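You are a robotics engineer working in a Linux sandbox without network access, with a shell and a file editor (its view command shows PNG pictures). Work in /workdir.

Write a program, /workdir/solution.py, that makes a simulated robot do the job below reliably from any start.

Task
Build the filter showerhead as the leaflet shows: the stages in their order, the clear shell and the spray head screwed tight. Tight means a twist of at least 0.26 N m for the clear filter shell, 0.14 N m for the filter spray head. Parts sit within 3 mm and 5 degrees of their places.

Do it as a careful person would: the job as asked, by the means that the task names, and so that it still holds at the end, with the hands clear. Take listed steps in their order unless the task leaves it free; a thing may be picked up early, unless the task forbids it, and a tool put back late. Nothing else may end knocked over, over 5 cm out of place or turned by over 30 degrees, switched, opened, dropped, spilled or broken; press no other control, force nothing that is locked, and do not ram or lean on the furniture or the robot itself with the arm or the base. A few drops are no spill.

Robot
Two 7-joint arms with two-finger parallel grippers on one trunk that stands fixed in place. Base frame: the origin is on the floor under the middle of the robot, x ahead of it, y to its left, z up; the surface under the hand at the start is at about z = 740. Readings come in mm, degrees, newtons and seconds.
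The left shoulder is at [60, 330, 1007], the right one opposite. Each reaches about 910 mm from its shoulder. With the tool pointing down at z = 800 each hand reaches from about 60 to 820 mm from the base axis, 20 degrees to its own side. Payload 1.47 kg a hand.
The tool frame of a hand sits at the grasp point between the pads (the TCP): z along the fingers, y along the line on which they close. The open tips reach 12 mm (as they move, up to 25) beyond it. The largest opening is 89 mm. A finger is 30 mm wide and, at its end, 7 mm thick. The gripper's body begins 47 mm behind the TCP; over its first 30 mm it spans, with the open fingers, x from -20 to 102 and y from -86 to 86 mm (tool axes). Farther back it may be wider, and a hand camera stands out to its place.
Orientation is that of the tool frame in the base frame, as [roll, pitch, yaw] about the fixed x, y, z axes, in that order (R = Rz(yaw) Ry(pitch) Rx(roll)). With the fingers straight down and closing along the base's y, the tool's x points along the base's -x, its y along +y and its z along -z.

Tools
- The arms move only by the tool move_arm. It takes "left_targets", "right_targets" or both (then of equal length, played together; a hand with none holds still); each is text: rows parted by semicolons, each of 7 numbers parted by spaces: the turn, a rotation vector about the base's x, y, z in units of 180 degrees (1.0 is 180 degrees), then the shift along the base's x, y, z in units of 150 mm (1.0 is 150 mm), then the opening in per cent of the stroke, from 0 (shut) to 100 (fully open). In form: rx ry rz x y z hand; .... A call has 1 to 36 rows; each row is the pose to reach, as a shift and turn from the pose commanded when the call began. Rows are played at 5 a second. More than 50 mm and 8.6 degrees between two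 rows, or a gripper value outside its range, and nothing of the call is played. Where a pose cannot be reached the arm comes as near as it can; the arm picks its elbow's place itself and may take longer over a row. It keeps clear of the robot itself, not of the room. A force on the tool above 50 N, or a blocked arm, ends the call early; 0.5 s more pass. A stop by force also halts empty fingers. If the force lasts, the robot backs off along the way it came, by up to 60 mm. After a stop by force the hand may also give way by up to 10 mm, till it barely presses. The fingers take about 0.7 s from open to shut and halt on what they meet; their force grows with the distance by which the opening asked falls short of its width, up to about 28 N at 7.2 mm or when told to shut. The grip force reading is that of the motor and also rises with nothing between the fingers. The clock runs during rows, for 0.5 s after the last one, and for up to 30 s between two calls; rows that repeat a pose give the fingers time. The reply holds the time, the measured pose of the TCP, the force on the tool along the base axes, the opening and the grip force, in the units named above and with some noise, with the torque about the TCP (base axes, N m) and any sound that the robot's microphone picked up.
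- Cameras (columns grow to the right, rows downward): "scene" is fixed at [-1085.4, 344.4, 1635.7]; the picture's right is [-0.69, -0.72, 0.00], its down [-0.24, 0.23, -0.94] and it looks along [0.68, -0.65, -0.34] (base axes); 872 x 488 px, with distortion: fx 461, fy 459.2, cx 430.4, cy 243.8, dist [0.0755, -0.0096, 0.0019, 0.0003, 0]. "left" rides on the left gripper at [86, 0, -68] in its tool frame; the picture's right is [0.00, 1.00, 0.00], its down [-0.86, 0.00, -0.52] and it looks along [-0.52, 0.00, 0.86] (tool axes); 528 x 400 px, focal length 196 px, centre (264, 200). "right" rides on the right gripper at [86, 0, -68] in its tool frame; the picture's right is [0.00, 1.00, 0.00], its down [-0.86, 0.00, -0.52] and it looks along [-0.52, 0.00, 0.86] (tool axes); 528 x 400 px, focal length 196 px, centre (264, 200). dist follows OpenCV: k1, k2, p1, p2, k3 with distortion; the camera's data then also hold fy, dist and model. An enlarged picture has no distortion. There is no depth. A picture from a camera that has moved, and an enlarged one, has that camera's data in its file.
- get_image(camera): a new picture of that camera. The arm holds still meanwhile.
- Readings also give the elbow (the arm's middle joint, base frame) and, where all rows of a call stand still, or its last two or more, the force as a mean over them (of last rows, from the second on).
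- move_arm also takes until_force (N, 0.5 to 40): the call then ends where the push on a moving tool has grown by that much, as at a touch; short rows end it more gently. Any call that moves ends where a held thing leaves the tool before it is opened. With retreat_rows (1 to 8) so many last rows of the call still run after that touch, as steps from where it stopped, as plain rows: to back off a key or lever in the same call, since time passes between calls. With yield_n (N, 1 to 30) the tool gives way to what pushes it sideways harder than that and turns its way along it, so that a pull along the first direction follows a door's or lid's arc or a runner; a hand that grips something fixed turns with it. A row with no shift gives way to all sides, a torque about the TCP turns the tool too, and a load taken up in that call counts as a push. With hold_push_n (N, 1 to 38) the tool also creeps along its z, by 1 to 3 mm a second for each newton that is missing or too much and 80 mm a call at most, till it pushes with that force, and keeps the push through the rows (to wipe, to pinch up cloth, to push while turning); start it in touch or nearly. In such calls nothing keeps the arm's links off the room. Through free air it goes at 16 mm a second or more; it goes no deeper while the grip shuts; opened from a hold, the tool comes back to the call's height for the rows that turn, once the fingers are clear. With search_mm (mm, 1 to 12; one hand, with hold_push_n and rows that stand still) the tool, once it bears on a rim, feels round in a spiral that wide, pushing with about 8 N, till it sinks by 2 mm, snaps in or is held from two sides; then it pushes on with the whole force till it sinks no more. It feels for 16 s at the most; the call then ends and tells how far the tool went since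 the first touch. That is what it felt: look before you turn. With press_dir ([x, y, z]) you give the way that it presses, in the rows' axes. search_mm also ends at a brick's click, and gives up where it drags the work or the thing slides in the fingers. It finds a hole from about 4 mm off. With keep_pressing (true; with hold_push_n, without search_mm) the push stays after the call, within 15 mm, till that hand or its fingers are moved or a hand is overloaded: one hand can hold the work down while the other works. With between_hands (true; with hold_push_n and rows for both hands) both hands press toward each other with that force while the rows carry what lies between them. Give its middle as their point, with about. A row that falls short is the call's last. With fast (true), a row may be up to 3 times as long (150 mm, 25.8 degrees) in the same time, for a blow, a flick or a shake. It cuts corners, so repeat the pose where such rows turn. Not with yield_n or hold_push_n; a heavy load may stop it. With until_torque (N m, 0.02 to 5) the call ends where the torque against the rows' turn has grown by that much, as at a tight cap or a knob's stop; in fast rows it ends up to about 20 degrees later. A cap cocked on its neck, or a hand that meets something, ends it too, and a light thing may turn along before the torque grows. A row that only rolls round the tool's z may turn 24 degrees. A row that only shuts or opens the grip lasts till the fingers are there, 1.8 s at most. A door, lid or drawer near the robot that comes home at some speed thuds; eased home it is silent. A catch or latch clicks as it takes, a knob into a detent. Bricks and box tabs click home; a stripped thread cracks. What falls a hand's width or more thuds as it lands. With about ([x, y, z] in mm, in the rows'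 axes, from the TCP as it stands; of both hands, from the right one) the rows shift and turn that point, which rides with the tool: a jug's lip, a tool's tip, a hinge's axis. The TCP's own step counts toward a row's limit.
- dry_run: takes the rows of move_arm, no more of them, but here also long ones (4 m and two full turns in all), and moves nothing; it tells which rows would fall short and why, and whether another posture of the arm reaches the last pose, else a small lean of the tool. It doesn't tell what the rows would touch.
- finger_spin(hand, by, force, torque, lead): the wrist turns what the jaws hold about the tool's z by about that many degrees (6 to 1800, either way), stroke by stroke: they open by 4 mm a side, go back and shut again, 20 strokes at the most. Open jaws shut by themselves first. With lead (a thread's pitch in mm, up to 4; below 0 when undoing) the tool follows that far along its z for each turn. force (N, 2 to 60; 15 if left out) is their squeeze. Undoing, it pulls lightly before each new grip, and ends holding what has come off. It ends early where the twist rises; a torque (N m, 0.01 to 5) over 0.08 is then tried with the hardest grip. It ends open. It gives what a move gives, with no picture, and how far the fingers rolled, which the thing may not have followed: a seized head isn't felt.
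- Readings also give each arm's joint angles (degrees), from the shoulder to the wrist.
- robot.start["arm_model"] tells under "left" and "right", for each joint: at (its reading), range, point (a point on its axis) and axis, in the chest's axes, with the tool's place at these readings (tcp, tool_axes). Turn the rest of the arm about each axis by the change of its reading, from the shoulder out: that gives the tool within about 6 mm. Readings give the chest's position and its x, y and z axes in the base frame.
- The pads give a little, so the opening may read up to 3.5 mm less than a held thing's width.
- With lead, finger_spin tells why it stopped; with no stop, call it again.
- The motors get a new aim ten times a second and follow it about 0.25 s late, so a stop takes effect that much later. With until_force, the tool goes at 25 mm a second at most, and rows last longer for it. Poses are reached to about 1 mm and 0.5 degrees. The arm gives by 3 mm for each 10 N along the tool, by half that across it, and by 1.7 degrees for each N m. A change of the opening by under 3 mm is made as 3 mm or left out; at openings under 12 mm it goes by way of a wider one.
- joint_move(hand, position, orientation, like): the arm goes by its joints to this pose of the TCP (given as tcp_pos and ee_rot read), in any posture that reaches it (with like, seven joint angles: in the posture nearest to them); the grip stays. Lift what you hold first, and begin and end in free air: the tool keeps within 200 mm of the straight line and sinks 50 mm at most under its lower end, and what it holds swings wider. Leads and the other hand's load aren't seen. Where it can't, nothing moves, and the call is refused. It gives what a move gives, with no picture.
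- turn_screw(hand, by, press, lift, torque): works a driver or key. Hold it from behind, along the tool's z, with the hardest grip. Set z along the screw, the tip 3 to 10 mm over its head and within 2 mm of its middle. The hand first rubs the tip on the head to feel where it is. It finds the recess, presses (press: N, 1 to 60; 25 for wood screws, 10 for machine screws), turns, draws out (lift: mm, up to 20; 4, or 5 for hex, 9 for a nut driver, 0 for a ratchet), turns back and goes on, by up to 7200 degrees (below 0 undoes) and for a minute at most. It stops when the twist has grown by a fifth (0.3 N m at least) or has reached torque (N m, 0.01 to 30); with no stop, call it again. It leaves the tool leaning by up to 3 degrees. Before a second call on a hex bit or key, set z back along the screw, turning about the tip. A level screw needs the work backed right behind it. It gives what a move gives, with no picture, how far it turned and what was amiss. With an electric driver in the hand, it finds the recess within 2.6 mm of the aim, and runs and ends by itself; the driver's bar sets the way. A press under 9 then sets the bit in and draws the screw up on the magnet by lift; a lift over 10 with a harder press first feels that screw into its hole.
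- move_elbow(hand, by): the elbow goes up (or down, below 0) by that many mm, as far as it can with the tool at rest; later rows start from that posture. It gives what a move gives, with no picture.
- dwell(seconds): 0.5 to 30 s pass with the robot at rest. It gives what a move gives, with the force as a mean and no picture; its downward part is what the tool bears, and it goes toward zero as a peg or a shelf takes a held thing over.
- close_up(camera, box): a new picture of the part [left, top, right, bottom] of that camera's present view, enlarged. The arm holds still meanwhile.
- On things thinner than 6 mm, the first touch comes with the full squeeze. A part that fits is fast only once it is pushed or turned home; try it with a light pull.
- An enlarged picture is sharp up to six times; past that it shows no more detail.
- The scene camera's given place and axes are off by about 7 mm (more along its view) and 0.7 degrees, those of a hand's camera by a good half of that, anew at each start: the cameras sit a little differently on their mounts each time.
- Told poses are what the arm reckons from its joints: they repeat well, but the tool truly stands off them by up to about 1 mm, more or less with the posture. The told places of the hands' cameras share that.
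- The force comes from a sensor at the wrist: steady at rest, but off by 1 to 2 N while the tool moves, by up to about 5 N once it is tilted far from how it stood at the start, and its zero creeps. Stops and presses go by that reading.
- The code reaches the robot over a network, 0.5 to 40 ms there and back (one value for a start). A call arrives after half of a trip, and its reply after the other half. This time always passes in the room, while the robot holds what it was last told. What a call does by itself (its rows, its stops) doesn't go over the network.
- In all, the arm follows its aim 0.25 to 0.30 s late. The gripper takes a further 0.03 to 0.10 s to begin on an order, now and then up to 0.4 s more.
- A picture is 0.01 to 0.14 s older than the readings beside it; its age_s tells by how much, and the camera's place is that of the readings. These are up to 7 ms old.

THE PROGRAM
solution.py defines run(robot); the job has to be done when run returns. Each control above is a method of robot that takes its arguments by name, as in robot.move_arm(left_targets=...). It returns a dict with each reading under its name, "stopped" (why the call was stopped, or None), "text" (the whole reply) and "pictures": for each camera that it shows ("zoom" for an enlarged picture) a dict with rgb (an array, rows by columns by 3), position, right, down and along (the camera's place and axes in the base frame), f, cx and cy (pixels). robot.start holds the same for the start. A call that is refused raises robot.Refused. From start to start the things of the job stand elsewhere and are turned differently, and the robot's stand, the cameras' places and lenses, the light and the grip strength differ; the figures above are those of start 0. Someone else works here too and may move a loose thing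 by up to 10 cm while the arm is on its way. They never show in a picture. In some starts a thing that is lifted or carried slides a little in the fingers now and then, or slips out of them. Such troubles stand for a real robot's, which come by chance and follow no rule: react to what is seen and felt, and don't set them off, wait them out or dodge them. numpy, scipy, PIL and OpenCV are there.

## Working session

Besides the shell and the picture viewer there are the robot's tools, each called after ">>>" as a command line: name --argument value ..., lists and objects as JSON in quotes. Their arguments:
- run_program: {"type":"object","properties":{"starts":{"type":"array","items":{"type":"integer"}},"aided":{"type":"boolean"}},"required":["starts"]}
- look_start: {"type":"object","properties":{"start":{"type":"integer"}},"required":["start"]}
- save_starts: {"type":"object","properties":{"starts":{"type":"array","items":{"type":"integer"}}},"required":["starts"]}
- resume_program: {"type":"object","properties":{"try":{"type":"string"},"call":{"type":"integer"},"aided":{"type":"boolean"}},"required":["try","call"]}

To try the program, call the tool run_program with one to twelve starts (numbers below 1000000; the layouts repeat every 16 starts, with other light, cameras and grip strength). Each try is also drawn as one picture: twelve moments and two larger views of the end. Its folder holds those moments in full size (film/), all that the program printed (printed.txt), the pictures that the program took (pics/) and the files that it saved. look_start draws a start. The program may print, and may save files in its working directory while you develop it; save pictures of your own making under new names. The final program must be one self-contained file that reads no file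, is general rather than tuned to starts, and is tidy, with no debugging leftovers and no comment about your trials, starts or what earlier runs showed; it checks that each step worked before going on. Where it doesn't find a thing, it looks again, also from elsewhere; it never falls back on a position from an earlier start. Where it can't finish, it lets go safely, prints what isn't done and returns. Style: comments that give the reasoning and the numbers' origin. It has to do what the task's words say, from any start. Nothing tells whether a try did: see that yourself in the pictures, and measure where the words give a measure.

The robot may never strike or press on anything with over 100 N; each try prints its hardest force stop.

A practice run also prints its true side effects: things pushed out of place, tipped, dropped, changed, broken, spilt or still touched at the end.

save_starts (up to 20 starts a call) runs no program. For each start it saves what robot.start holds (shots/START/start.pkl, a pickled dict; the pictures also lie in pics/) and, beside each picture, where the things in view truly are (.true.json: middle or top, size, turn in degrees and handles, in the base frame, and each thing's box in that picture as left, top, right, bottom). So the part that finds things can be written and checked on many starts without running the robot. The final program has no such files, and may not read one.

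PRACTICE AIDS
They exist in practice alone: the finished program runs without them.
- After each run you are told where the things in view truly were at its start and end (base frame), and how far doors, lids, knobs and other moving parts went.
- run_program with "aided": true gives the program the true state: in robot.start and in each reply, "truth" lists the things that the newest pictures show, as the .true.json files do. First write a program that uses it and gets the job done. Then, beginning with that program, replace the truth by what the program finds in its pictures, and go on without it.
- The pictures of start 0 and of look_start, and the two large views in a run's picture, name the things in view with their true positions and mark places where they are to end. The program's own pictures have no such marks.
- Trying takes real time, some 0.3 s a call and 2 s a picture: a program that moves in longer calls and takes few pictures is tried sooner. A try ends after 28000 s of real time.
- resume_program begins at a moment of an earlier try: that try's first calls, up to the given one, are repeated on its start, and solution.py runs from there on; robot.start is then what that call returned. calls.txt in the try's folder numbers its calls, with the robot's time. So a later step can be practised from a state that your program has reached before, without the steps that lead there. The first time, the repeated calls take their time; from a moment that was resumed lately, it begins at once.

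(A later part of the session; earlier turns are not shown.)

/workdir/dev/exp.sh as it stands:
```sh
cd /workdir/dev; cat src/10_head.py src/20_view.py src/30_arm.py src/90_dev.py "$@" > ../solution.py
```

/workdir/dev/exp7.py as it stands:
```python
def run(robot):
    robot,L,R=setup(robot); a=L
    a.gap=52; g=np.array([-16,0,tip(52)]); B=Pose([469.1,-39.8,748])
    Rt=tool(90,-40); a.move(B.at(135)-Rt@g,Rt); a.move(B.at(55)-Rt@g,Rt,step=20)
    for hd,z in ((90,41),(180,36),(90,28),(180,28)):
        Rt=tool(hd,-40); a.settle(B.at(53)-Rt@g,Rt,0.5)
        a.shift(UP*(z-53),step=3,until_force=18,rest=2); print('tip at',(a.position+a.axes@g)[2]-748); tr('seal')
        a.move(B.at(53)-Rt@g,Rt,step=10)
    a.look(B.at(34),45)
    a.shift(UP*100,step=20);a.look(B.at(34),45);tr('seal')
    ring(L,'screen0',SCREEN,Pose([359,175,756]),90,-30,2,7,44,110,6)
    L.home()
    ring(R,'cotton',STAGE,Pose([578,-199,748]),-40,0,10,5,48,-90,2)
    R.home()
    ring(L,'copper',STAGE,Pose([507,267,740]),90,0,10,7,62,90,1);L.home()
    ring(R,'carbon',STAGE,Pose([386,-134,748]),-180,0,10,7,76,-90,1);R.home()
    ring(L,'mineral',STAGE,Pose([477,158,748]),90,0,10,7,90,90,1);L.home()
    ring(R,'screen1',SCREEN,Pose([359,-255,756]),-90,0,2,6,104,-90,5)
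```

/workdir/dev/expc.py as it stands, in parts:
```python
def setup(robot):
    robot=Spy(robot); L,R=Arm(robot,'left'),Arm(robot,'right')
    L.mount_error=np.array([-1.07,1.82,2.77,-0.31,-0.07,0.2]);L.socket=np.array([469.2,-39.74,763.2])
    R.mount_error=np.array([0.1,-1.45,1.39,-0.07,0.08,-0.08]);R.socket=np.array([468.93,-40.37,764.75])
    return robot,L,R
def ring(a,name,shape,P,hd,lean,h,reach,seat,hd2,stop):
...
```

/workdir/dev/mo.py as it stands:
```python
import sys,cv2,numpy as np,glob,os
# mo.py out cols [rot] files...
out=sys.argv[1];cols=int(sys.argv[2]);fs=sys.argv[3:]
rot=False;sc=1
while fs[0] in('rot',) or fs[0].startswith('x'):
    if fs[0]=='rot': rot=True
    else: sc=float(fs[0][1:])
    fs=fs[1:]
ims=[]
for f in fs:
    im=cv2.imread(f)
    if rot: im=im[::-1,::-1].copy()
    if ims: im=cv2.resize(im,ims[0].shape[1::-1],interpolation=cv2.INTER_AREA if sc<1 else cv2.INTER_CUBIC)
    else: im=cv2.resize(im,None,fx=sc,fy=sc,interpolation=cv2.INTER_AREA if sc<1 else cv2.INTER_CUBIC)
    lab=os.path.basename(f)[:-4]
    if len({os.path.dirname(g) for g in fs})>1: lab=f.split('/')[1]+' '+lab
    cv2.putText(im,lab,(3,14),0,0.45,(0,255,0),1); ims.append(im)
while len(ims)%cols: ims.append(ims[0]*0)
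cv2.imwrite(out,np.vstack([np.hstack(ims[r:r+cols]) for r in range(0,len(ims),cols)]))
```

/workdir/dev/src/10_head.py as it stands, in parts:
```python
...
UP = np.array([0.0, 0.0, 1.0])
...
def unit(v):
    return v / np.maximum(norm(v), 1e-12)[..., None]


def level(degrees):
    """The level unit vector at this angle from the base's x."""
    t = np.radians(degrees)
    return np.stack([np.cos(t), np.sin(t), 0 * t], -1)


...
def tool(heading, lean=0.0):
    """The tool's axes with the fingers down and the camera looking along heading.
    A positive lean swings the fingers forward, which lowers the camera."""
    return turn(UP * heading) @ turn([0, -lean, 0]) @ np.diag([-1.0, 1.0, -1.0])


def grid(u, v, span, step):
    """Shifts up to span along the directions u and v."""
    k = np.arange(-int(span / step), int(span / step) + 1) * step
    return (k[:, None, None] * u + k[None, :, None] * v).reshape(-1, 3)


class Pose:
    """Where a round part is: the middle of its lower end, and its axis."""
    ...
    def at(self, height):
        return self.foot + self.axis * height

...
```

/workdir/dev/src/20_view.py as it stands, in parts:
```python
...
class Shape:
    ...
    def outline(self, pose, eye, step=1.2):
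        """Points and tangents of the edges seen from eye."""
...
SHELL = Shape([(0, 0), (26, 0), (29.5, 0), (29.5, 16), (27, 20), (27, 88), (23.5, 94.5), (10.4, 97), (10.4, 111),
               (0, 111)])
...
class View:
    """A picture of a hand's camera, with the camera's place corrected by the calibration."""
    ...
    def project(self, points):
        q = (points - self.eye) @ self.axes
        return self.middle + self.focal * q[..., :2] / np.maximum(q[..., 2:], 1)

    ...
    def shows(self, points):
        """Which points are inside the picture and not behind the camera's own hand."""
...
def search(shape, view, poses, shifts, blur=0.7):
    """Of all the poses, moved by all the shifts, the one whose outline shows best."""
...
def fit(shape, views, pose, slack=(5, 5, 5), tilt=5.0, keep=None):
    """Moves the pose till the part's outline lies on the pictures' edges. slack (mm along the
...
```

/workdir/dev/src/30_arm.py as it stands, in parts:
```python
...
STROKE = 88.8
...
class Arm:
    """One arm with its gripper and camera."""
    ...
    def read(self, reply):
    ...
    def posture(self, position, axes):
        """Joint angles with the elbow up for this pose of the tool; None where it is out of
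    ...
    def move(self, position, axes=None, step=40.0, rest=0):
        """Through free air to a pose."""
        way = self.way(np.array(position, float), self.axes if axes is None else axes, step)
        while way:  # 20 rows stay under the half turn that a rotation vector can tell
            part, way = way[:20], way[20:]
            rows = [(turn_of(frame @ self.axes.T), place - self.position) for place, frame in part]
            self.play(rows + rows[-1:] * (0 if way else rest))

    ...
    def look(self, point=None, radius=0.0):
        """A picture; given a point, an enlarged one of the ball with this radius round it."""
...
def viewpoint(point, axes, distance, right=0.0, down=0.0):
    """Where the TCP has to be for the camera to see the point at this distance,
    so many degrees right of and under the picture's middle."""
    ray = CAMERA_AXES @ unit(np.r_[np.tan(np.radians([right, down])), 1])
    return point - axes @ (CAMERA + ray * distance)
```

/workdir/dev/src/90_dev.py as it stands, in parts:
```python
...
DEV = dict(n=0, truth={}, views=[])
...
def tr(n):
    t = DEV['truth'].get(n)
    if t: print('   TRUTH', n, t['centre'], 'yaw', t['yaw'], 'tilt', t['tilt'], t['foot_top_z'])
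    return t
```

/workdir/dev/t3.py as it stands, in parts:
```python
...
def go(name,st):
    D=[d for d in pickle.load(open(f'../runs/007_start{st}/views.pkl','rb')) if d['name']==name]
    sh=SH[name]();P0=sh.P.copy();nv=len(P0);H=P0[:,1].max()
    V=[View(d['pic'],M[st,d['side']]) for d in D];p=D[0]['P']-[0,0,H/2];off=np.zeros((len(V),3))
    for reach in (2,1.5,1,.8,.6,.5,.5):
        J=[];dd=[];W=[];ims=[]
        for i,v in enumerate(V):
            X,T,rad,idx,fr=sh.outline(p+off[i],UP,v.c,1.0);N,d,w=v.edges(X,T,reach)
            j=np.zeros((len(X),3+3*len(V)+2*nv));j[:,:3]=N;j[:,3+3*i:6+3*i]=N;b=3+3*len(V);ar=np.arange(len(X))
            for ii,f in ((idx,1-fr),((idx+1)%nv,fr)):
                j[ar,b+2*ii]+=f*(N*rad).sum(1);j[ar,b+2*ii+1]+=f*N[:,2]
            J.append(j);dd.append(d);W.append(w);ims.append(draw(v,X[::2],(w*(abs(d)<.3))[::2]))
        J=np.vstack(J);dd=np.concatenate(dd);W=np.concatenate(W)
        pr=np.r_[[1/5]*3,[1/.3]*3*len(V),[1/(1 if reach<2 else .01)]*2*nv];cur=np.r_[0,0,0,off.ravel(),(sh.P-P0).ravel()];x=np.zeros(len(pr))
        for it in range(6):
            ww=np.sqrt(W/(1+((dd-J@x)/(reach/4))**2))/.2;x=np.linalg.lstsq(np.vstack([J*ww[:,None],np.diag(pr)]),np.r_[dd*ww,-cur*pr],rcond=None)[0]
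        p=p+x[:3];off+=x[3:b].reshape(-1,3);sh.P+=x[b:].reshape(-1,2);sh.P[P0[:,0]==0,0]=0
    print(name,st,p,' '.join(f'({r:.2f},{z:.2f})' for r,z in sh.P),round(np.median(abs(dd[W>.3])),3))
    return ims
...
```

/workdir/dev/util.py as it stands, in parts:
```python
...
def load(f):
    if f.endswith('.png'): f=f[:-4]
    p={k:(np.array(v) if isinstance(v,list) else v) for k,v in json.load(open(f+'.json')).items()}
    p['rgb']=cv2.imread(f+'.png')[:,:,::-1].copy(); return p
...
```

```bash
cd /workdir && grep -v 'settle<ring\|move<ring' runs/019_start6/printed.txt | cut -c1-150
```

```text
  #1 __init__<setup l t151.0 p[441.8 -31.9 909.9] h90 F[-0.5  0.3 -0.6] T[-0.12 -0.04  0.05] op12.0 g0.1
  #1 __init__<setup r t151.0 p[ 331.  -399.7 1060. ] h110 F[0.1 0.  0. ] T[-0.01  0.01  0.01] op40.0 g0.1
  #2 move l t152.0 p[468.6 -37.4 909.8] h90 F[-0.4  0.3 -0.4] T[-0.09 -0.04  0.04] op52.0 g0.1
  #3 move l t153.3 p[469.5 -38.  830. ] h90 F[-0.4  0.4 -0.2] T[-0.09 -0.04  0.04] op52.0 g0.0
  #4 move<settle l t154.3 p[469.1 -38.1 828.9] h90 F[-0.5  0.3 -0.2] T[-0.08 -0.04  0.06] op52.0 g0.0
  #5 shift l t156.1 p[469.1 -38.5 818.8] h90 F[ 0.7 -0.9  3.2] T[-0.16 -0.08  0.02] op52.0 g0.8
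tip at 43.4566729380324
   TRUTH seal [469.0, -39.0, 790.0] yaw -89.0 tilt 7 [784.0, 795.0]
  #6 move l t156.8 p[469.1 -36.6 826.3] h90 F[-0.4  0.3 -0.4] T[-0.09 -0.04  0.05] op52.0 g0.0
  #7 move<settle l t160.0 p[466.5 -39.7 827.9] h180 F[ 0.2 -0.3  0. ] T[0.04 0.01 0.04] op52.0 g0.1
  #8 settle l t161.4 p[467.3 -40.7 828.5] h180 F[ 0.  -0.4 -0.1] T[ 0.05 -0.01  0.05] op52.0 g0.0
  #9 settle l t162.7 p[466.7 -39.9 828.5] h180 F[-0.1 -0.5 -0.1] T[ 0.06 -0.03  0.06] op52.0 g0.1
  #10 shift l t164.9 p[468.  -40.3 815. ] h180 F[-0.9  0.1  7.1] T[ 0.05 -0.03  0.04] op52.4 g1.4
tip at 39.66836954923622
   TRUTH seal [469.0, -40.0, 787.0] yaw -89.0 tilt 5 [782.0, 791.0]
  #11 move l t165.8 p[466.2 -39.1 824.4] h180 F[ 0.1 -0.3 -0.3] T[ 0.03 -0.02  0.03] op52.0 g0.0
  #12 move<settle l t169.0 p[468.6 -37.6 828.7] h90 F[-0.5  0.4 -0.4] T[-0.11 -0.05  0.05] op52.0 g0.1
  #13 settle l t170.4 p[468.6 -37.6 828.2] h90 F[-0.4  0.2 -0.5] T[-0.1  -0.04  0.05] op52.0 g0.1
  #14 shift l t173.2 p[469.6 -38.2 808.3] h90 F[-0.6  0.4  8.2] T[-0.12  0.04  0.  ] op52.4 g0.9
tip at 32.97549174906908
   TRUTH seal [469.0, -39.0, 780.0] yaw -89.0 tilt 0 [778.0, 782.0]
  #15 move l t174.3 p[468.1 -37.4 822.9] h90 F[-0.4  0.3 -0.5] T[-0.1  -0.03  0.04] op52.0 g0.1
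  #16 move<settle l t177.5 p[467.6 -40.2 828.8] h180 F[ 0.  -0.6 -0.2] T[ 0.07 -0.03  0.08] op52.0 g0.1
  #17 settle l t178.8 p[467.  -39.6 828.7] h180 F[ 0.1 -0.3 -0.2] T[ 0.04 -0.01  0.05] op52.0 g0.2
  #18 shift l t181.6 p[467.  -39.9 808.4] h180 F[-2.6  1.8  9.5] T[0.15 0.05 0.08] op52.8 g2.0
tip at 33.05977191400382
   TRUTH seal [470.0, -40.0, 780.0] yaw -90.0 tilt 0 [778.0, 782.0]
  #19 move l t182.6 p[467.5 -39.3 823.5] h180 F[ 0.  -0.1  0.2] T[0.02 0.02 0.03] op52.0 g0.1
  #21 shift l t184.2 p[467.6 -39.8 923.3] h180 F[-0.3 -0.4  0.2] T[ 0.03 -0.02  0.06] op52.0 g0.1
   TRUTH seal [470.0, -40.0, 780.0] yaw -90.0 tilt 0 [778.0, 782.0]
screen0 lying [359.71 175.17 754.67] axis [-0.  0.  1.] fit 0.99
   TRUTH screen0 [359.0, 175.0, 758.0] yaw -90.0 tilt 0 [756.0, 760.0]
  #29 shift<ring l t193.6 p[360.5 175.4 776.1] h90 F[-0.3  0.6 -0.3] T[-0.12 -0.03  0.02] op64.8 g0.1
  #30 shift<grip<ring l t194.9 p[359.9 174.6 776.1] h90 F[-0.2  0.4 -0.2] T[-0.12 -0.01  0.01] op44.8 g28.2
  #31 shift<ring l t196.3 p[360.1 175.3 796.2] h90 F[-0.2  0.4 -0.3] T[-0.08 -0.01  0.02] op44.8 g27.6
tube [469.   -39.87 747.43] axis [0. 0. 1.] fit 0.89
held [451.3   12.22 886.66] axis [0. 0. 1.] fit 0.00 -> [451.11  12.92 886.97] axis [-0.04 -0.01  1.  ] fit 0.84
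   TRUTH screen0 [451.0, 12.0, 890.0] yaw -70.0 tilt 1 [888.0, 893.0]
  #41 shift<ring l t209.4 p[470.8 -40.1 820.5] h110 F[-0.1  0.9  3.2] T[-0.01 -0.11  0.04] op44.8 g27.6
   TRUTH screen0 [470.0, -40.0, 803.0] yaw -70.0 tilt 1 [800.0, 805.0]
  #43 shift<grip<ring l t210.6 p[471.  -40.  818.6] h110 F[ 0.   0.3 -0.2] T[-0.06 -0.01  0.01] op54.8 g0.1
  #44 shift<ring l t212.2 p[470.4 -40.  928.8] h110 F[-0.2  0.2 -0.3] T[-0.06 -0.02  0.02] op54.8 g0.0
   TRUTH screen0 [469.0, -40.0, 794.0] yaw -69.0 tilt 0 [792.0, 796.0]
   TRUTH base [469.0, -40.0, 809.0] yaw -90.0 tilt 0 [748.0, 870.0]
  #46 home l t215.0 p[ 329.6  399.5 1059.4] h110 F[ 0.  -0.1  0.1] T[-0.01  0.02  0.02] op54.8 g0.0
cotton lying [ 578.25 -199.08  748.48] axis [ 0. -0.  1.] fit 0.94
   TRUTH cotton [578.0, -199.0, 755.0] yaw -50.0 tilt 0 [748.0, 762.0]
  #53 shift<ring r t225.7 p[ 578.7 -198.9  776.7] h40 F[ 0.5 -0.3  0.7] T[0.05 0.06 0.02] op64.8 g0.1
  #54 shift<grip<ring r t227.1 p[ 578.7 -198.9  776.9] h40 F[ 0.4 -0.6  0.8] T[0.1  0.05 0.02] op44.4 g27.6
  #55 shift<ring r t228.4 p[ 578.2 -199.3  797.3] h40 F[ 0.2 -0.3  0.3] T[0.05 0.01 0.02] op44.4 g27.8
tube [469.11 -40.59 749.4 ] axis [-0.  0.  1.] fit 0.89
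held [469.   -85.2  889.21] axis [0.   0.01 1.  ] fit 0.00 -> [469.31 -84.57 889.99] axis [-0.    0.01  1.  ] fit 0.87
   TRUTH cotton [469.0, -84.0, 896.0] yaw -100.0 tilt 1 [889.0, 904.0]
  #65 shift<ring r t242.0 p[469.  -41.1 826.3] h90 F[ 0.2 -0.2  0.3] T[0.04 0.01 0.01] op44.4 g27.8
   TRUTH cotton [469.0, -41.0, 805.0] yaw -100.0 tilt 1 [797.0, 812.0]
  #67 shift<grip<ring r t243.2 p[468.9 -41.2 826.7] h90 F[ 0.2 -0.4  0.7] T[0.06 0.02 0.02] op55.2 g0.1
  #68 shift<ring r t244.8 p[468.8 -41.6 937.6] h90 F[-0.2 -0.2  0.6] T[ 0.04 -0.04  0.02] op55.2 g0.0
   TRUTH cotton [469.0, -41.0, 803.0] yaw -101.0 tilt 0 [796.0, 810.0]
   TRUTH base [469.0, -40.0, 809.0] yaw -90.0 tilt 0 [748.0, 870.0]
  #70 home r t246.6 p[ 329.9 -400.1 1060.2] h110 F[ 0.1 -0.6  0.4] T[0.1  0.01 0.02] op55.2 g0.1
copper lying [507.05 267.52 739.27] axis [0. 0. 1.] fit 0.95
   TRUTH copper [507.0, 267.0, 747.0] yaw 11.0 tilt 0 [740.0, 754.0]
  #78 shift<ring l t258.0 p[506.8 267.3 765.7] h90 F[-0.1  0.1  0.4] T[-0.01  0.    0.01] op64.8 g0.1
  #79 shift<grip<ring l t259.4 p[506.7 267.3 765.7] h90 F[-0.3  0.2  0.4] T[-0.03 -0.03  0.01] op44.0 g27.9
  #80 shift<ring l t260.8 p[506.9 267.8 785. ] h90 F[-0.3  0.1 -0.5] T[-0.02 -0.05  0.01] op44.0 g28.3
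tube [468.96 -39.83 747.22] axis [0. 0. 1.] fit 0.92
held [470.2    5.45 887.51] axis [0. 0. 1.] fit 0.00 -> [470.38   5.45 887.33] axis [0. 0. 1.] fit 0.88
   TRUTH copper [470.0, 5.0, 895.0] yaw 11.0 tilt 0 [888.0, 902.0]
  #88 shift<ring l t271.1 p[468.6 -39.3 836.2] h90 F[-0.3  0.1 -0.3] T[-0.02 -0.05  0.01] op44.0 g27.4
   TRUTH copper [469.0, -40.0, 818.0] yaw 12.0 tilt 0 [811.0, 825.0]
  #90 shift<grip<ring l t272.3 p[468.6 -39.3 836.2] h90 F[-0.4  0.1  0.4] T[-0.02 -0.05  0.02] op55.2 g0.1
  #91 shift<ring l t273.9 p[469.4 -39.  946.9] h90 F[-0.4 -0.1  0. ] T[ 0.   -0.06  0.01] op55.2 g0.0
   TRUTH copper [469.0, -40.0, 817.0] yaw 13.0 tilt 0 [810.0, 824.0]
   TRUTH base [469.0, -40.0, 809.0] yaw -90.0 tilt 0 [748.0, 870.0]
  #93 home l t275.9 p[ 329.4  400.1 1059.8] h110 F[-0.1 -0.2  0.3] T[ 0.03 -0.01  0.  ] op55.2 g0.0
carbon lying [ 385.58 -134.27  747.98] axis [-0.  0.  1.] fit 0.95
   TRUTH carbon [386.0, -134.0, 755.0] yaw 153.0 tilt 0 [748.0, 762.0]
  #100 shift<ring r t285.0 p[ 385.4 -134.3  773.7] h180 F[-0.1 -0.3  0.4] T[ 0.06 -0.03  0.02] op65.2 g0.1
  #101 shift<grip<ring r t286.3 p[ 385.4 -134.3  773.7] h180 F[ 0.1 -0.2  0.3] T[ 0.04 -0.01  0.02] op41.6 g28.0
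  #102 shift<ring r t287.7 p[ 385.2 -134.1  793.8] h180 F[ 0.2 -0.1  0.6] T[0.02 0.02 0.01] op41.6 g27.9
tube [469.12 -40.47 749.15] axis [-0. -0.  1.] fit 0.95
held [470.05 -84.76 888.21] axis [-0.   -0.01  1.  ] fit 0.00 -> [470.32 -85.09 888.85] axis [-0.   -0.01  1.  ] fit 0.94
   TRUTH carbon [470.0, -85.0, 896.0] yaw -112.0 tilt 1 [888.0, 903.0]
  #112 shift<ring r t301.2 p[468.6 -40.5 852.2] h90 F[ 0.1 -0.2  0.4] T[ 0.03 -0.01  0.02] op41.6 g27.4
   TRUTH carbon [469.0, -40.0, 833.0] yaw -112.0 tilt 0 [826.0, 841.0]
  #114 shift<grip<ring r t302.4 p[468.6 -40.6 852. ] h90 F[0.  0.1 0.7] T[ 0.   -0.01  0.02] op54.8 g0.0
  #115 shift<ring r t303.9 p[468.1 -39.7 962.4] h90 F[ 0.2 -0.3  0.6] T[0.06 0.01 0.02] op54.8 g0.0
   TRUTH carbon [469.0, -41.0, 831.0] yaw -114.0 tilt 0 [824.0, 838.0]
   TRUTH base [469.0, -40.0, 809.0] yaw -90.0 tilt 0 [748.0, 870.0]
  #117 home r t305.8 p[ 329.7 -400.5 1059.8] h110 F[ 0.2 -0.2  0.3] T[0.03 0.02 0.02] op54.8 g0.1
mineral lying [477.01 158.36 747.26] axis [0. 0. 1.] fit 0.93
   TRUTH mineral [477.0, 158.0, 755.0] yaw 78.0 tilt 0 [748.0, 762.0]
  #126 shift<ring l t317.5 p[477.3 158.9 773.4] h90 F[-0.1 -0.1  0.4] T[ 0.01 -0.01  0.  ] op65.2 g0.0
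  #127 shift<grip<ring l t318.9 p[477.3 158.9 773.5] h90 F[-0.1 -0.2  0.3] T[ 0.02 -0.04  0.01] op44.0 g27.5
  #128 shift<ring l t320.2 p[476.8 159.  793.1] h90 F[-0.4 -0.1 -0.1] T[ 0.01 -0.06  0.  ] op44.0 g28.1
tube [469.23 -40.26 747.95] axis [0. 0. 1.] fit 0.96
held [469.25   4.59 887.21] axis [-0. -0.  1.] fit 0.00 -> [469.54   4.66 887.61] axis [ 0.   -0.01  1.  ] fit 0.90
   TRUTH mineral [469.0, 4.0, 895.0] yaw 78.0 tilt 0 [888.0, 903.0]
  #137 shift<ring l t330.1 p[469.5 -40.  863.6] h90 F[-0.4  0.4  0. ] T[-0.02 -0.04  0.  ] op44.0 g27.8
   TRUTH mineral [469.0, -41.0, 846.0] yaw 78.0 tilt 0 [838.0, 853.0]
  #139 shift<grip<ring l t331.3 p[469.6 -40.1 865.1] h90 F[-0.2  0.   0.5] T[-0.01 -0.02  0.01] op54.8 g0.1
  #140 shift<ring l t332.9 p[469.4 -40.3 975.1] h90 F[-0.4 -0.2  0.4] T[ 0.02 -0.07  0.01] op54.8 g0.1
   TRUTH mineral [469.0, -41.0, 845.0] yaw 77.0 tilt 0 [838.0, 852.0]
   TRUTH base [469.0, -40.0, 809.0] yaw -90.0 tilt 0 [748.0, 870.0]
  #142 home l t335.5 p[ 330.4  399.5 1060.4] h110 F[-0.3  0.   0.2] T[ 0.   -0.05  0.01] op54.8 g0.0
screen1 lying [ 359.01 -255.21  756.38] axis [-0.02 -0.11  0.99] fit 0.71
   TRUTH screen1 [359.0, -255.0, 758.0] yaw -90.0 tilt 0 [756.0, 760.0]
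  #148 shift<ring r t344.0 p[ 359.  -256.1  775.7] h90 F[-0.2 -0.2  0.5] T[ 0.04 -0.04  0.02] op64.8 g0.1
  #149 shift<grip<ring r t345.4 p[ 358.9 -256.1  775.7] h90 F[-0.1 -0.3  0.8] T[ 0.04 -0.01  0.02] op44.8 g28.5
  #150 shift<ring r t346.8 p[ 358.7 -256.5  795.9] h90 F[ 0.1 -0.1  0.5] T[0.03 0.   0.02] op44.8 g27.9
tube [468.97 -40.4  749.08] axis [-0.  0.  1.] fit 0.94
held [469.03 -85.7  889.07] axis [0. 0. 1.] fit 0.00 -> [469.12 -84.65 889.47] axis [-0.01  0.01  1.  ] fit 0.87
   TRUTH screen1 [469.0, -85.0, 891.0] yaw -90.0 tilt 1 [888.0, 893.0]
  #160 shift<ring r t357.8 p[468.7 -41.3 876.3] h90 F[-0.1 -0.1  0.3] T[ 0.03 -0.02  0.03] op44.8 g28.0
   TRUTH screen1 [469.0, -40.0, 859.0] yaw -90.0 tilt 0 [856.0, 861.0]
  #162 shift<grip<ring r t358.9 p[468.7 -41.3 876.3] h90 F[-0.2 -0.2  0.5] T[ 0.04 -0.04  0.03] op54.8 g0.0
  #163 shift<ring r t360.5 p[468.7 -40.9 986.7] h90 F[-0.1 -0.2  0.7] T[ 0.04 -0.02  0.02] op54.8 g0.1
   TRUTH screen1 [469.0, -40.0, 854.0] yaw -90.0 tilt 0 [852.0, 856.0]
   TRUTH base [469.0, -40.0, 809.0] yaw -90.0 tilt 0 [748.0, 870.0]
```

```bash
cd /workdir
tail -1 runs/019_start6/calls.txt; cat > dev/lib.py <<'E'
import pickle,json,glob,os,sys
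_src=''.join(''.join(l for l in open(f) if '#DEV' not in l) for f in sorted(glob.glob('/workdir/dev/src/[1-8]*.py')))
open('/workdir/dev/_all.py','w').write(_src)
from _all import *
from util import load,proj,ortho
np.set_printoptions(suppress=True, precision=2, linewidth=200)
class Fake:
    def __init__(s,n): s.start=pickle.load(open(f'/workdir/shots/{n}/start.pkl','rb'))
def truth(n):
    T={}
    for c in ('scene','left','right'):
        for t in json.load(open(f'/workdir/shots/{n}/pics/000_{c}.true.json'))['things']:
            k=t['name'].split(); k=k[0] if k[-1]=='stage' else k[-1]
            if k=='board' and t['centre'][2]<700: continue
            if k=='screen': T.setdefault('screens',{})[tuple(t['centre'])]=t
            else: T[k]=t
    for i,(c,t) in enumerate(sorted(T.pop('screens').items(),key=lambda q:-q[0][1])): T[f'screen{i}']=t
    return T
E
cat > dev/t4.py <<'E'
from lib import *
for n in range(16):
    T=truth(n); s=T['shell']; l=T['leaflet']
    print(n,'board',T['board']['centre'][:2],'shell',s['centre'],s['yaw'],s['tilt'],'leaf foot x',l['centre'][0]-96,'head',T['head']['centre'],'restr',T['restrictor']['centre'],'base',T['base']['centre'])
print(s)
a=Arm(Fake(6),'left'); print(a.model)
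for S in ([419,60],[419,-145],[610,60],[610,-145]):
    for lean in (-90,-60,40):
        print(S,lean,[ (hd, None if (q:=a.posture(np.r_[S,850],tool(hd,lean))) is None else q.round().astype(int).tolist()) for hd in ((60,90,120,150) if lean<0 else (0,30,240,270,300))])
E
cd dev && python3 t4.py
```

```text
270 360.5 s close_upTraceback (most recent call last):
  File "/workdir/dev/t4.py", line 3, in <module>
    T=truth(n); s=T['shell']; l=T['leaflet']
                                ~^^^^^^^^^^^
KeyError: 'leaflet'
```

```bash
cd /workdir/dev && python3 - <<'E'
import re
s=open('lib.py').read()
s=s.replace("for c in ('scene','left','right'):","for m,c in [(m,c) for m in (n%16+16,n%16,n) for c in ('scene','left','right')]:").replace("shots/{n}/pics","shots/{m}/pics").replace("[tuple(t['centre'])]=t","[t['centre'][1]>-40]=t")
open('lib.py','w').write(s)
E
sed -i "s/l=T\['leaflet'\]/l=T.get('leaflet',dict(centre=[96]))/" t4.py; python3 t4.py
```

```text
Traceback (most recent call last):
  File "/workdir/dev/t4.py", line 3, in <module>
    T=truth(n); s=T['shell']; l=T.get('leaflet',dict(centre=[96]))
  File "/workdir/dev/lib.py", line 17, in truth
    for i,(c,t) in enumerate(sorted(T.pop('screens').items(),key=lambda q:-q[0][1])): T[f'screen{i}']=t
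                             ~~~~~~^^^^^^^^^^^^^^^^^^^^^^^^^^^^^^^^^^^^^^^^^^^^^^^^
  File "/workdir/dev/lib.py", line 17, in <lambda>
    for i,(c,t) in enumerate(sorted(T.pop('screens').items(),key=lambda q:-q[0][1])): T[f'screen{i}']=t
                                                                           ~~~~^^^
TypeError: 'bool' object is not subscriptable
```

```bash
cd /workdir/dev && sed -i 's/key=lambda q:-q\[0\]\[1\]/key=lambda q:-q[0]/' lib.py; python3 t4.py
```

```text
0 board [535.0, -89.0] shell [607.0, -228.0, 776.0] -129.0 92 leaf foot x 0 head [654.0, -1.0, 780.0] restr [386.0, -38.0, 757.0] base [439.0, -185.0, 809.0]
1 board [444.0, 10.0] shell [523.0, -97.0, 776.0] -48.0 92 leaf foot x 658.0 head [518.0, 167.0, 780.0] restr [298.0, 3.0, 757.0] base [290.0, -61.0, 809.0]
2 board [525.0, -145.0] shell [648.0, -291.0, 775.0] 177.0 90 leaf foot x 0 head [639.0, -203.0, 780.0] restr [476.0, -214.0, 757.0] base [480.0, -146.0, 809.0]
3 board [489.0, 14.0] shell [624.0, -130.0, 776.0] 90.0 92 leaf foot x 0 head [656.0, 296.0, 772.0] restr [337.0, 39.0, 757.0] base [364.0, -72.0, 809.0]
4 board [585.0, -64.0] shell [654.0, -200.0, 776.0] -179.0 92 leaf foot x 0 head [672.0, -84.0, 780.0] restr [431.0, -201.0, 757.0] base [446.0, -39.0, 809.0]
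5 board [444.0, -90.0] shell [554.0, -167.0, 776.0] 110.0 92 leaf foot x 636.0 head [529.0, 108.0, 780.0] restr [377.0, -28.0, 757.0] base [323.0, -137.0, 809.0]
6 board [444.0, -40.0] shell [566.0, -114.0, 776.0] -123.0 92 leaf foot x 653.0 head [586.0, 222.0, 780.0] restr [438.0, -137.0, 757.0] base [340.0, 6.0, 809.0]
7 board [544.0, -40.0] shell [667.0, -61.0, 776.0] -7.0 92 leaf foot x 0 head [602.0, 286.0, 772.0] restr [376.0, -269.0, 749.0] base [410.0, -99.0, 809.0]
8 board [394.0, -40.0] shell [505.0, -50.0, 776.0] -70.0 92 leaf foot x 623.0 head [486.0, 56.0, 780.0] restr [364.0, -36.0, 757.0] base [419.0, -40.0, 809.0]
9 board [526.0, 53.0] shell [646.0, 4.0, 776.0] 120.0 92 leaf foot x 0 head [654.0, 175.0, 780.0] restr [481.0, -68.0, 757.0] base [392.0, 34.0, 809.0]
10 board [494.0, 60.0] shell [627.0, 44.0, 776.0] 65.0 92 leaf foot x 0 head [642.0, 362.0, 772.0] restr [396.0, -23.0, 757.0] base [505.0, -43.0, 809.0]
11 board [444.0, -40.0] shell [546.0, -24.0, 776.0] 90.0 92 leaf foot x 655.0 head [573.0, 65.0, 780.0] restr [325.0, -24.0, 757.0] base [294.0, -84.0, 809.0]
12 board [585.0, -68.0] shell [666.0, -115.0, 776.0] 41.0 92 leaf foot x 0 head [705.0, -14.0, 780.0] restr [582.0, -162.0, 757.0] base [491.0, -80.0, 809.0]
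13 board [394.0, 60.0] shell [448.0, -43.0, 776.0] 165.0 92 leaf foot x 586.0 head [465.0, 153.0, 780.0] restr [227.0, -86.0, 749.0] base [305.0, 77.0, 809.0]
14 board [491.0, -41.0] shell [613.0, -147.0, 776.0] 121.0 92 leaf foot x 716.0 head [615.0, 13.0, 780.0] restr [375.0, -48.0, 757.0] base [456.0, -64.0, 809.0]
15 board [394.0, 10.0] shell [496.0, 42.0, 776.0] 146.0 92 leaf foot x 599.0 head [482.0, 191.0, 780.0] restr [256.0, -254.0, 757.0] base [312.0, 15.0, 809.0]
{'name': 'clear filter shell', 'centre': [496.0, 42.0, 776.0], 'size': [59.0, 59.0, 111.0], 'yaw': 146.0, 'tilt': 92, 'foot_top_z': [745.0, 807.0], 'box': [261, 120, 308, 176]}
{'at': array([  79.84,  -51.94,  -42.78,  125.49,  -32.58,   96.5 , -133.99]), 'range': array([[-175.,  175.],
       [-116.,  118.],
       [-175.,  175.],
       [  -3.,  181.],
       [-175.,  175.],
       [ -95.,  178.],
       [-175.,  175.]]), 'point': array([[ 60. , 330. ,   0. ],
       [ 60. , 330. ,   0. ],
       [ 19.3, 557.1, 180.6],
       [ 58.6, 540. , 211. ],
       [319.8, 329.3, 314.4],
       [319.8, 329.3, 314.4],
       [372.5, 274.7, 217.4]]), 'axis': array([[ 0.  ,  0.  , -1.  ],
       [ 0.98,  0.18,  0.  ],
       [ 0.14, -0.78, -0.62],
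       [ 0.65,  0.54, -0.53],
       [-0.69,  0.72, -0.11],
       [ 0.72,  0.69,  0.  ],
       [ 0.  , -0.  ,  1.  ]]), 'slides': array([False, False, False, False, False, False, False]), 'tcp': array([372.5, 274.8,  67.6]), 'tool_axes': array([[-1.,  0.,  0.],
       [ 0.,  1.,  0.],
       [-0.,  0., -1.]])}
[419, 60] -90 [(60, [4, 42, 1, 112, 67, 100, -155]), (90, None), (120, None), (150, None)]
[419, 60] -60 [(60, [12, 22, 1, 122, 58, 75, -145]), (90, [16, 8, 0, 143, 87, 57, -146]), (120, [32, -1, -4, 153, 132, 38, -157]), (150, [19, 26, 27, 163, 19, -69, -10])]
[419, 60] 40 [(0, [41, -1, 1, 146, -85, 25, -61]), (30, [52, 7, 0, 136, -58, 48, -54]), (240, [20, 12, 0, 127, 48, 59, 48]), (270, [26, 2, 0, 142, 69, 38, 58]), (300, [42, -1, -3, 147, 104, 14, 59])]
[419, -145] -90 [(60, [27, 49, 2, 98, 88, 90, -147]), (90, None), (120, None), (150, None)]
[419, -145] -60 [(60, [34, 34, 2, 104, 71, 64, -132]), (90, [42, 23, 2, 122, 106, 41, -140]), (120, [40, 33, 9, 136, -12, -48, -3]), (150, [59, 21, -1, 124, -130, 31, 149])]
[419, -145] 40 [(0, [63, 24, -2, 113, -61, 39, -70]), (30, [67, 35, -1, 93, -44, 65, -60]), (240, [40, 29, 1, 105, 53, 51, 65]), (270, [47, 21, 3, 118, 72, 25, 76]), (300, None)]
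[610, 60] -90 [(60, [1, 75, 2, 50, 71, 111, -128]), (90, [1, 49, 2, 97, 91, 87, -147]), (120, None), (150, None)]
[610, 60] -60 [(60, [7, 54, 1, 69, 52, 90, -129]), (90, [8, 35, 2, 103, 74, 62, -131]), (120, [16, 25, 2, 119, 110, 38, -140]), (150, [17, 34, 8, 133, -5, -46, -3])]
[610, 60] 40 [(0, [30, 23, -5, 117, -77, 15, -82]), (30, [37, 28, -2, 107, -58, 42, -71]), (240, [12, 44, 1, 78, 39, 75, 57]), (270, [14, 30, 2, 102, 53, 49, 68]), (300, [21, 24, 3, 115, 72, 22, 79])]
[610, -145] -90 [(60, None), (90, [22, 57, 3, 83, 107, 73, -143]), (120, None), (150, [79, 81, -46, 95, 32, -56, 34])]
[610, -145] -60 [(60, [24, 74, 2, 36, 58, 84, -110]), (90, [28, 47, 3, 84, 81, 47, -119]), (120, [33, 41, 8, 92, 122, 17, -138]), (150, [73, 53, -40, 106, -5, -28, 38])]
[610, -145] 40 [(0, [48, 43, -3, 85, -52, 33, -94]), (30, [52, 57, -2, 58, -43, 65, -80]), (240, [29, 66, 2, 41, 40, 77, 78]), (270, [32, 46, 2, 80, 50, 42, 89]), (300, [37, 40, 6, 94, 48, 12, 116])]
```

```bash
cd /workdir && cat > dev/exp8.py <<'E'
def run(robot):
    robot,L,R=setup(robot); a=R; a.gap=STROKE
    C=np.array([578,-123,776.])
    for hd,lean,d in ((-60,-10,260),(0,0,260),(-90,-25,260),(-120,0,260)):
        Rt=tool(hd,lean); a.move(viewpoint(C,Rt,d),Rt,rest=2); a.look(C,75)
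    a.look(); tr('shell'); print(DEV['truth']['shell'])
E
bash dev/exp.sh expc.py exp8.py
```

```text
(no output)
```

>>> resume_program --try "runs/019_start6" --call 270 --aided true

```text
start 6: the program ran to its end; ended at 373 s after 10 calls; force stops 0; side effects: none; picture: runs/020_start6/film.png
truly, at the start (base frame, mm): shower filter base middle [340.0, 6.0, 809.0], turned -81.0 degrees; filter housing seal middle [359.0, 84.0, 757.0], turned -90.0 degrees; steel filter screen middle [359.0, 175.0, 758.0], turned -90.0 degrees; cotton filter stage middle [578.0, -199.0, 755.0], turned -50.0 degrees; copper filter stage middle [507.0, 267.0, 747.0], turned 11.0 degrees; carbon filter stage middle [386.0, -134.0, 755.0], turned 153.0 degrees; mineral filter stage middle [477.0, 158.0, 755.0], turned 78.0 degrees; steel filter screen middle [359.0, -255.0, 758.0], turned -90.0 degrees; flow restrictor middle [438.0, -137.0, 757.0], turned -26.0 degrees; clear filter shell middle [566.0, -114.0, 776.0], turned -123.0 degrees; filter spray head middle [586.0, 222.0, 780.0], turned -98.0 degrees; brown work board middle [444.0, -40.0, 752.0], turned -90.0 degrees; shower filter leaflet middle [749.0, -10.0, 873.0], turned -93.0 degrees
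truly, at the end (base frame, mm): shower filter base middle [469.0, -40.0, 809.0], turned -90.0 degrees; filter housing seal middle [470.0, -40.0, 780.0], turned -89.0 degrees; steel filter screen middle [469.0, -40.0, 794.0], turned -69.0 degrees; cotton filter stage middle [469.0, -41.0, 803.0], turned -101.0 degrees; copper filter stage middle [469.0, -40.0, 817.0], turned 13.0 degrees; carbon filter stage middle [469.0, -41.0, 831.0], turned -114.0 degrees; mineral filter stage middle [469.0, -41.0, 845.0], turned 77.0 degrees; steel filter screen middle [469.0, -40.0, 854.0], turned -90.0 degrees; flow restrictor middle [438.0, -137.0, 757.0], turned -26.0 degrees; clear filter shell middle [578.0, -123.0, 776.0], turned -37.0 degrees; shower filter leaflet middle [749.0, -10.0, 873.0], turned -93.0 degrees; brown work board middle [444.0, -40.0, 752.0], turned -90.0 degrees; purple work board middle [524.0, -50.0, 536.0], turned -90.0 degrees
  #1 __init__<setup l t361.5 p[ 330.6  399.2 1060. ] h110 F[-0.3 -0.2  0.2] T[ 0.02 -0.06  0.01] op54.8 g0.0
  #1 __init__<setup r t361.5 p[468.8 -41.  986.3] h90 F[-0.1 -0.4  0.6] T[ 0.07 -0.03  0.02] op54.8 g0.0
  #2 move r t363.7 p[ 568.  -106.5  937.5] h60 F[ 0.1 -0.2  0.2] T[0.03 0.   0.02] op88.8 g0.0
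  #4 move r t366.5 p[ 530.4 -123.9  932.3] h-0 F[ 0.  -0.1  0.3] T[0.01 0.   0.02] op88.8 g0.1
  #6 move r t370.5 p[ 576.8 -145.1  936.8] h90 F[-0.2 -0.2  0.2] T[ 0.02 -0.04  0.01] op88.8 g0.1
  #8 move r t372.9 p[601.8 -81.8 931.6] h120 F[0.1 0.1 0.3] T[-0.01  0.01  0.02] op88.8 g0.1
   TRUTH shell [578.0, -123.0, 776.0] yaw -37.0 tilt 92 [734.0, 818.0]
{'name': 'clear filter shell', 'centre': [578.0, -123.0, 776.0], 'size': [59.0, 59.0, 111.0], 'yaw': -37.0, 'tilt': 92, 'foot_top_z': [734.0, 818.0]}
```

```bash
cd /workdir && ls runs/020_start6/pics; python3 dev/mo.py dev/a.png 3 runs/020_start6/pics/*.png
```

```text
315_zoom.json
315_zoom.png
318_zoom.json
318_zoom.png
321_zoom.json
321_zoom.png
323_zoom.json
323_zoom.png
325_zoom.json
325_zoom.png
326_right.json
326_right.png
```

View /workdir/dev/a.png

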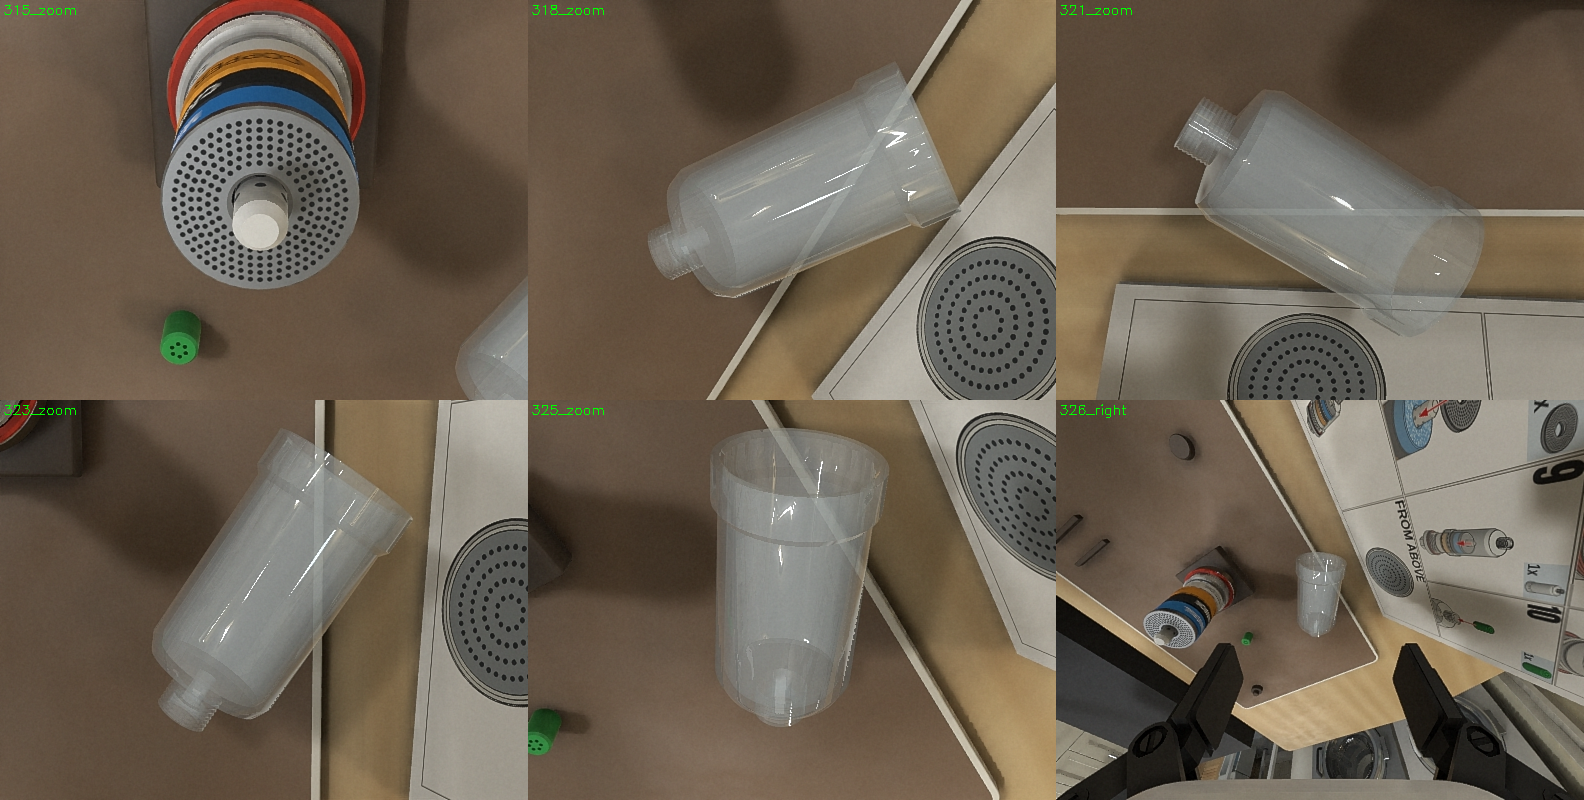

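```bash
cd /workdir/dev && cat >> lib.py <<'E'
class _A: pass
def views(run):
    """the pictures that the program took in this run, in order"""
    d=glob.glob(f'/workdir/runs/{run:03d}_*')[0]
    V=pickle.load(open(d+'/views.pkl','rb'))
    fs=sorted([f for f in glob.glob(d+'/pics/*.png')],key=lambda f:int(os.path.basename(f).split('_')[0]))[-len(V):]
    out=[]
    for f,v in zip(fs,V):
        a=_A(); a.position,a.axes,a.opening=v['hand']; a.mount_error=v['mount']; a.side=v['side']
        w=View(load(f),a); w.file=f; w.n=v['n']; w.side=v['side']; w.info=v; out.append(w)
    return out
def draw(v,items=(),s=2,label=None):
    im=cv2.resize(v.rgb[:,:,::-1].astype(np.uint8),None,fx=s,fy=s,interpolation=cv2.INTER_CUBIC)
    for shape,pose in items:
        p=shape.outline(pose,v.eye,2)[0] if shape is not None else pose
        for q,ok in zip(v.project(p),v.shows(p)):
            cv2.circle(im,tuple(np.round((q*s-.5)*8).astype(int).tolist()),6,(0,255,0) if ok else (0,0,255),-1,cv2.LINE_AA,3)
    cv2.putText(im,label or f'#{v.n} '+os.path.basename(v.file),(3,14),0,.5,(0,255,255),1)
    return im
def mont(ims,cols,f='a.png'):
    ims=[cv2.resize(i,ims[0].shape[1::-1]) for i in ims]
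    while len(ims)%cols: ims.append(ims[0]*0)
    cv2.imwrite('/workdir/dev/'+f,np.vstack([np.hstack(ims[r:r+cols]) for r in range(0,len(ims),cols)]))
E
cat > t5.py <<'E'
from lib import *
V=views(20)[:4]
C=np.array([578,-123,776.])
poses=[Pose(C-(ax:=unit(level(y)-UP*.035))*55.5,ax) for y in range(0,360,4)]
P=search(SHELL,V[0],poses,grid(level(0),level(90),6,2),1.5); print(P)
for v in V: print(fit(SHELL,[v],fit(SHELL,[v],P)))
P=fit(SHELL,V,fit(SHELL,V,P));print(P,P.at(55.5))
mont([draw(v,[(SHELL,P)],1.8) for v in V],2)
E
python3 t5.py
```

```text
[609.02 -77.02 777.94] axis [-0.56 -0.83 -0.04] fit 0.73
[609.43 -77.14 777.78] axis [-0.56 -0.83 -0.03] fit 0.82
[609.85 -77.02 778.31] axis [-0.56 -0.83 -0.03] fit 0.84
[608.76 -77.05 777.72] axis [-0.56 -0.83 -0.03] fit 0.85
[609.09 -76.91 778.49] axis [-0.56 -0.83 -0.03] fit 0.77
[609.11 -76.81 779.31] axis [-0.56 -0.83 -0.04] fit 0.71 [ 578.08 -122.77  777.23]
```

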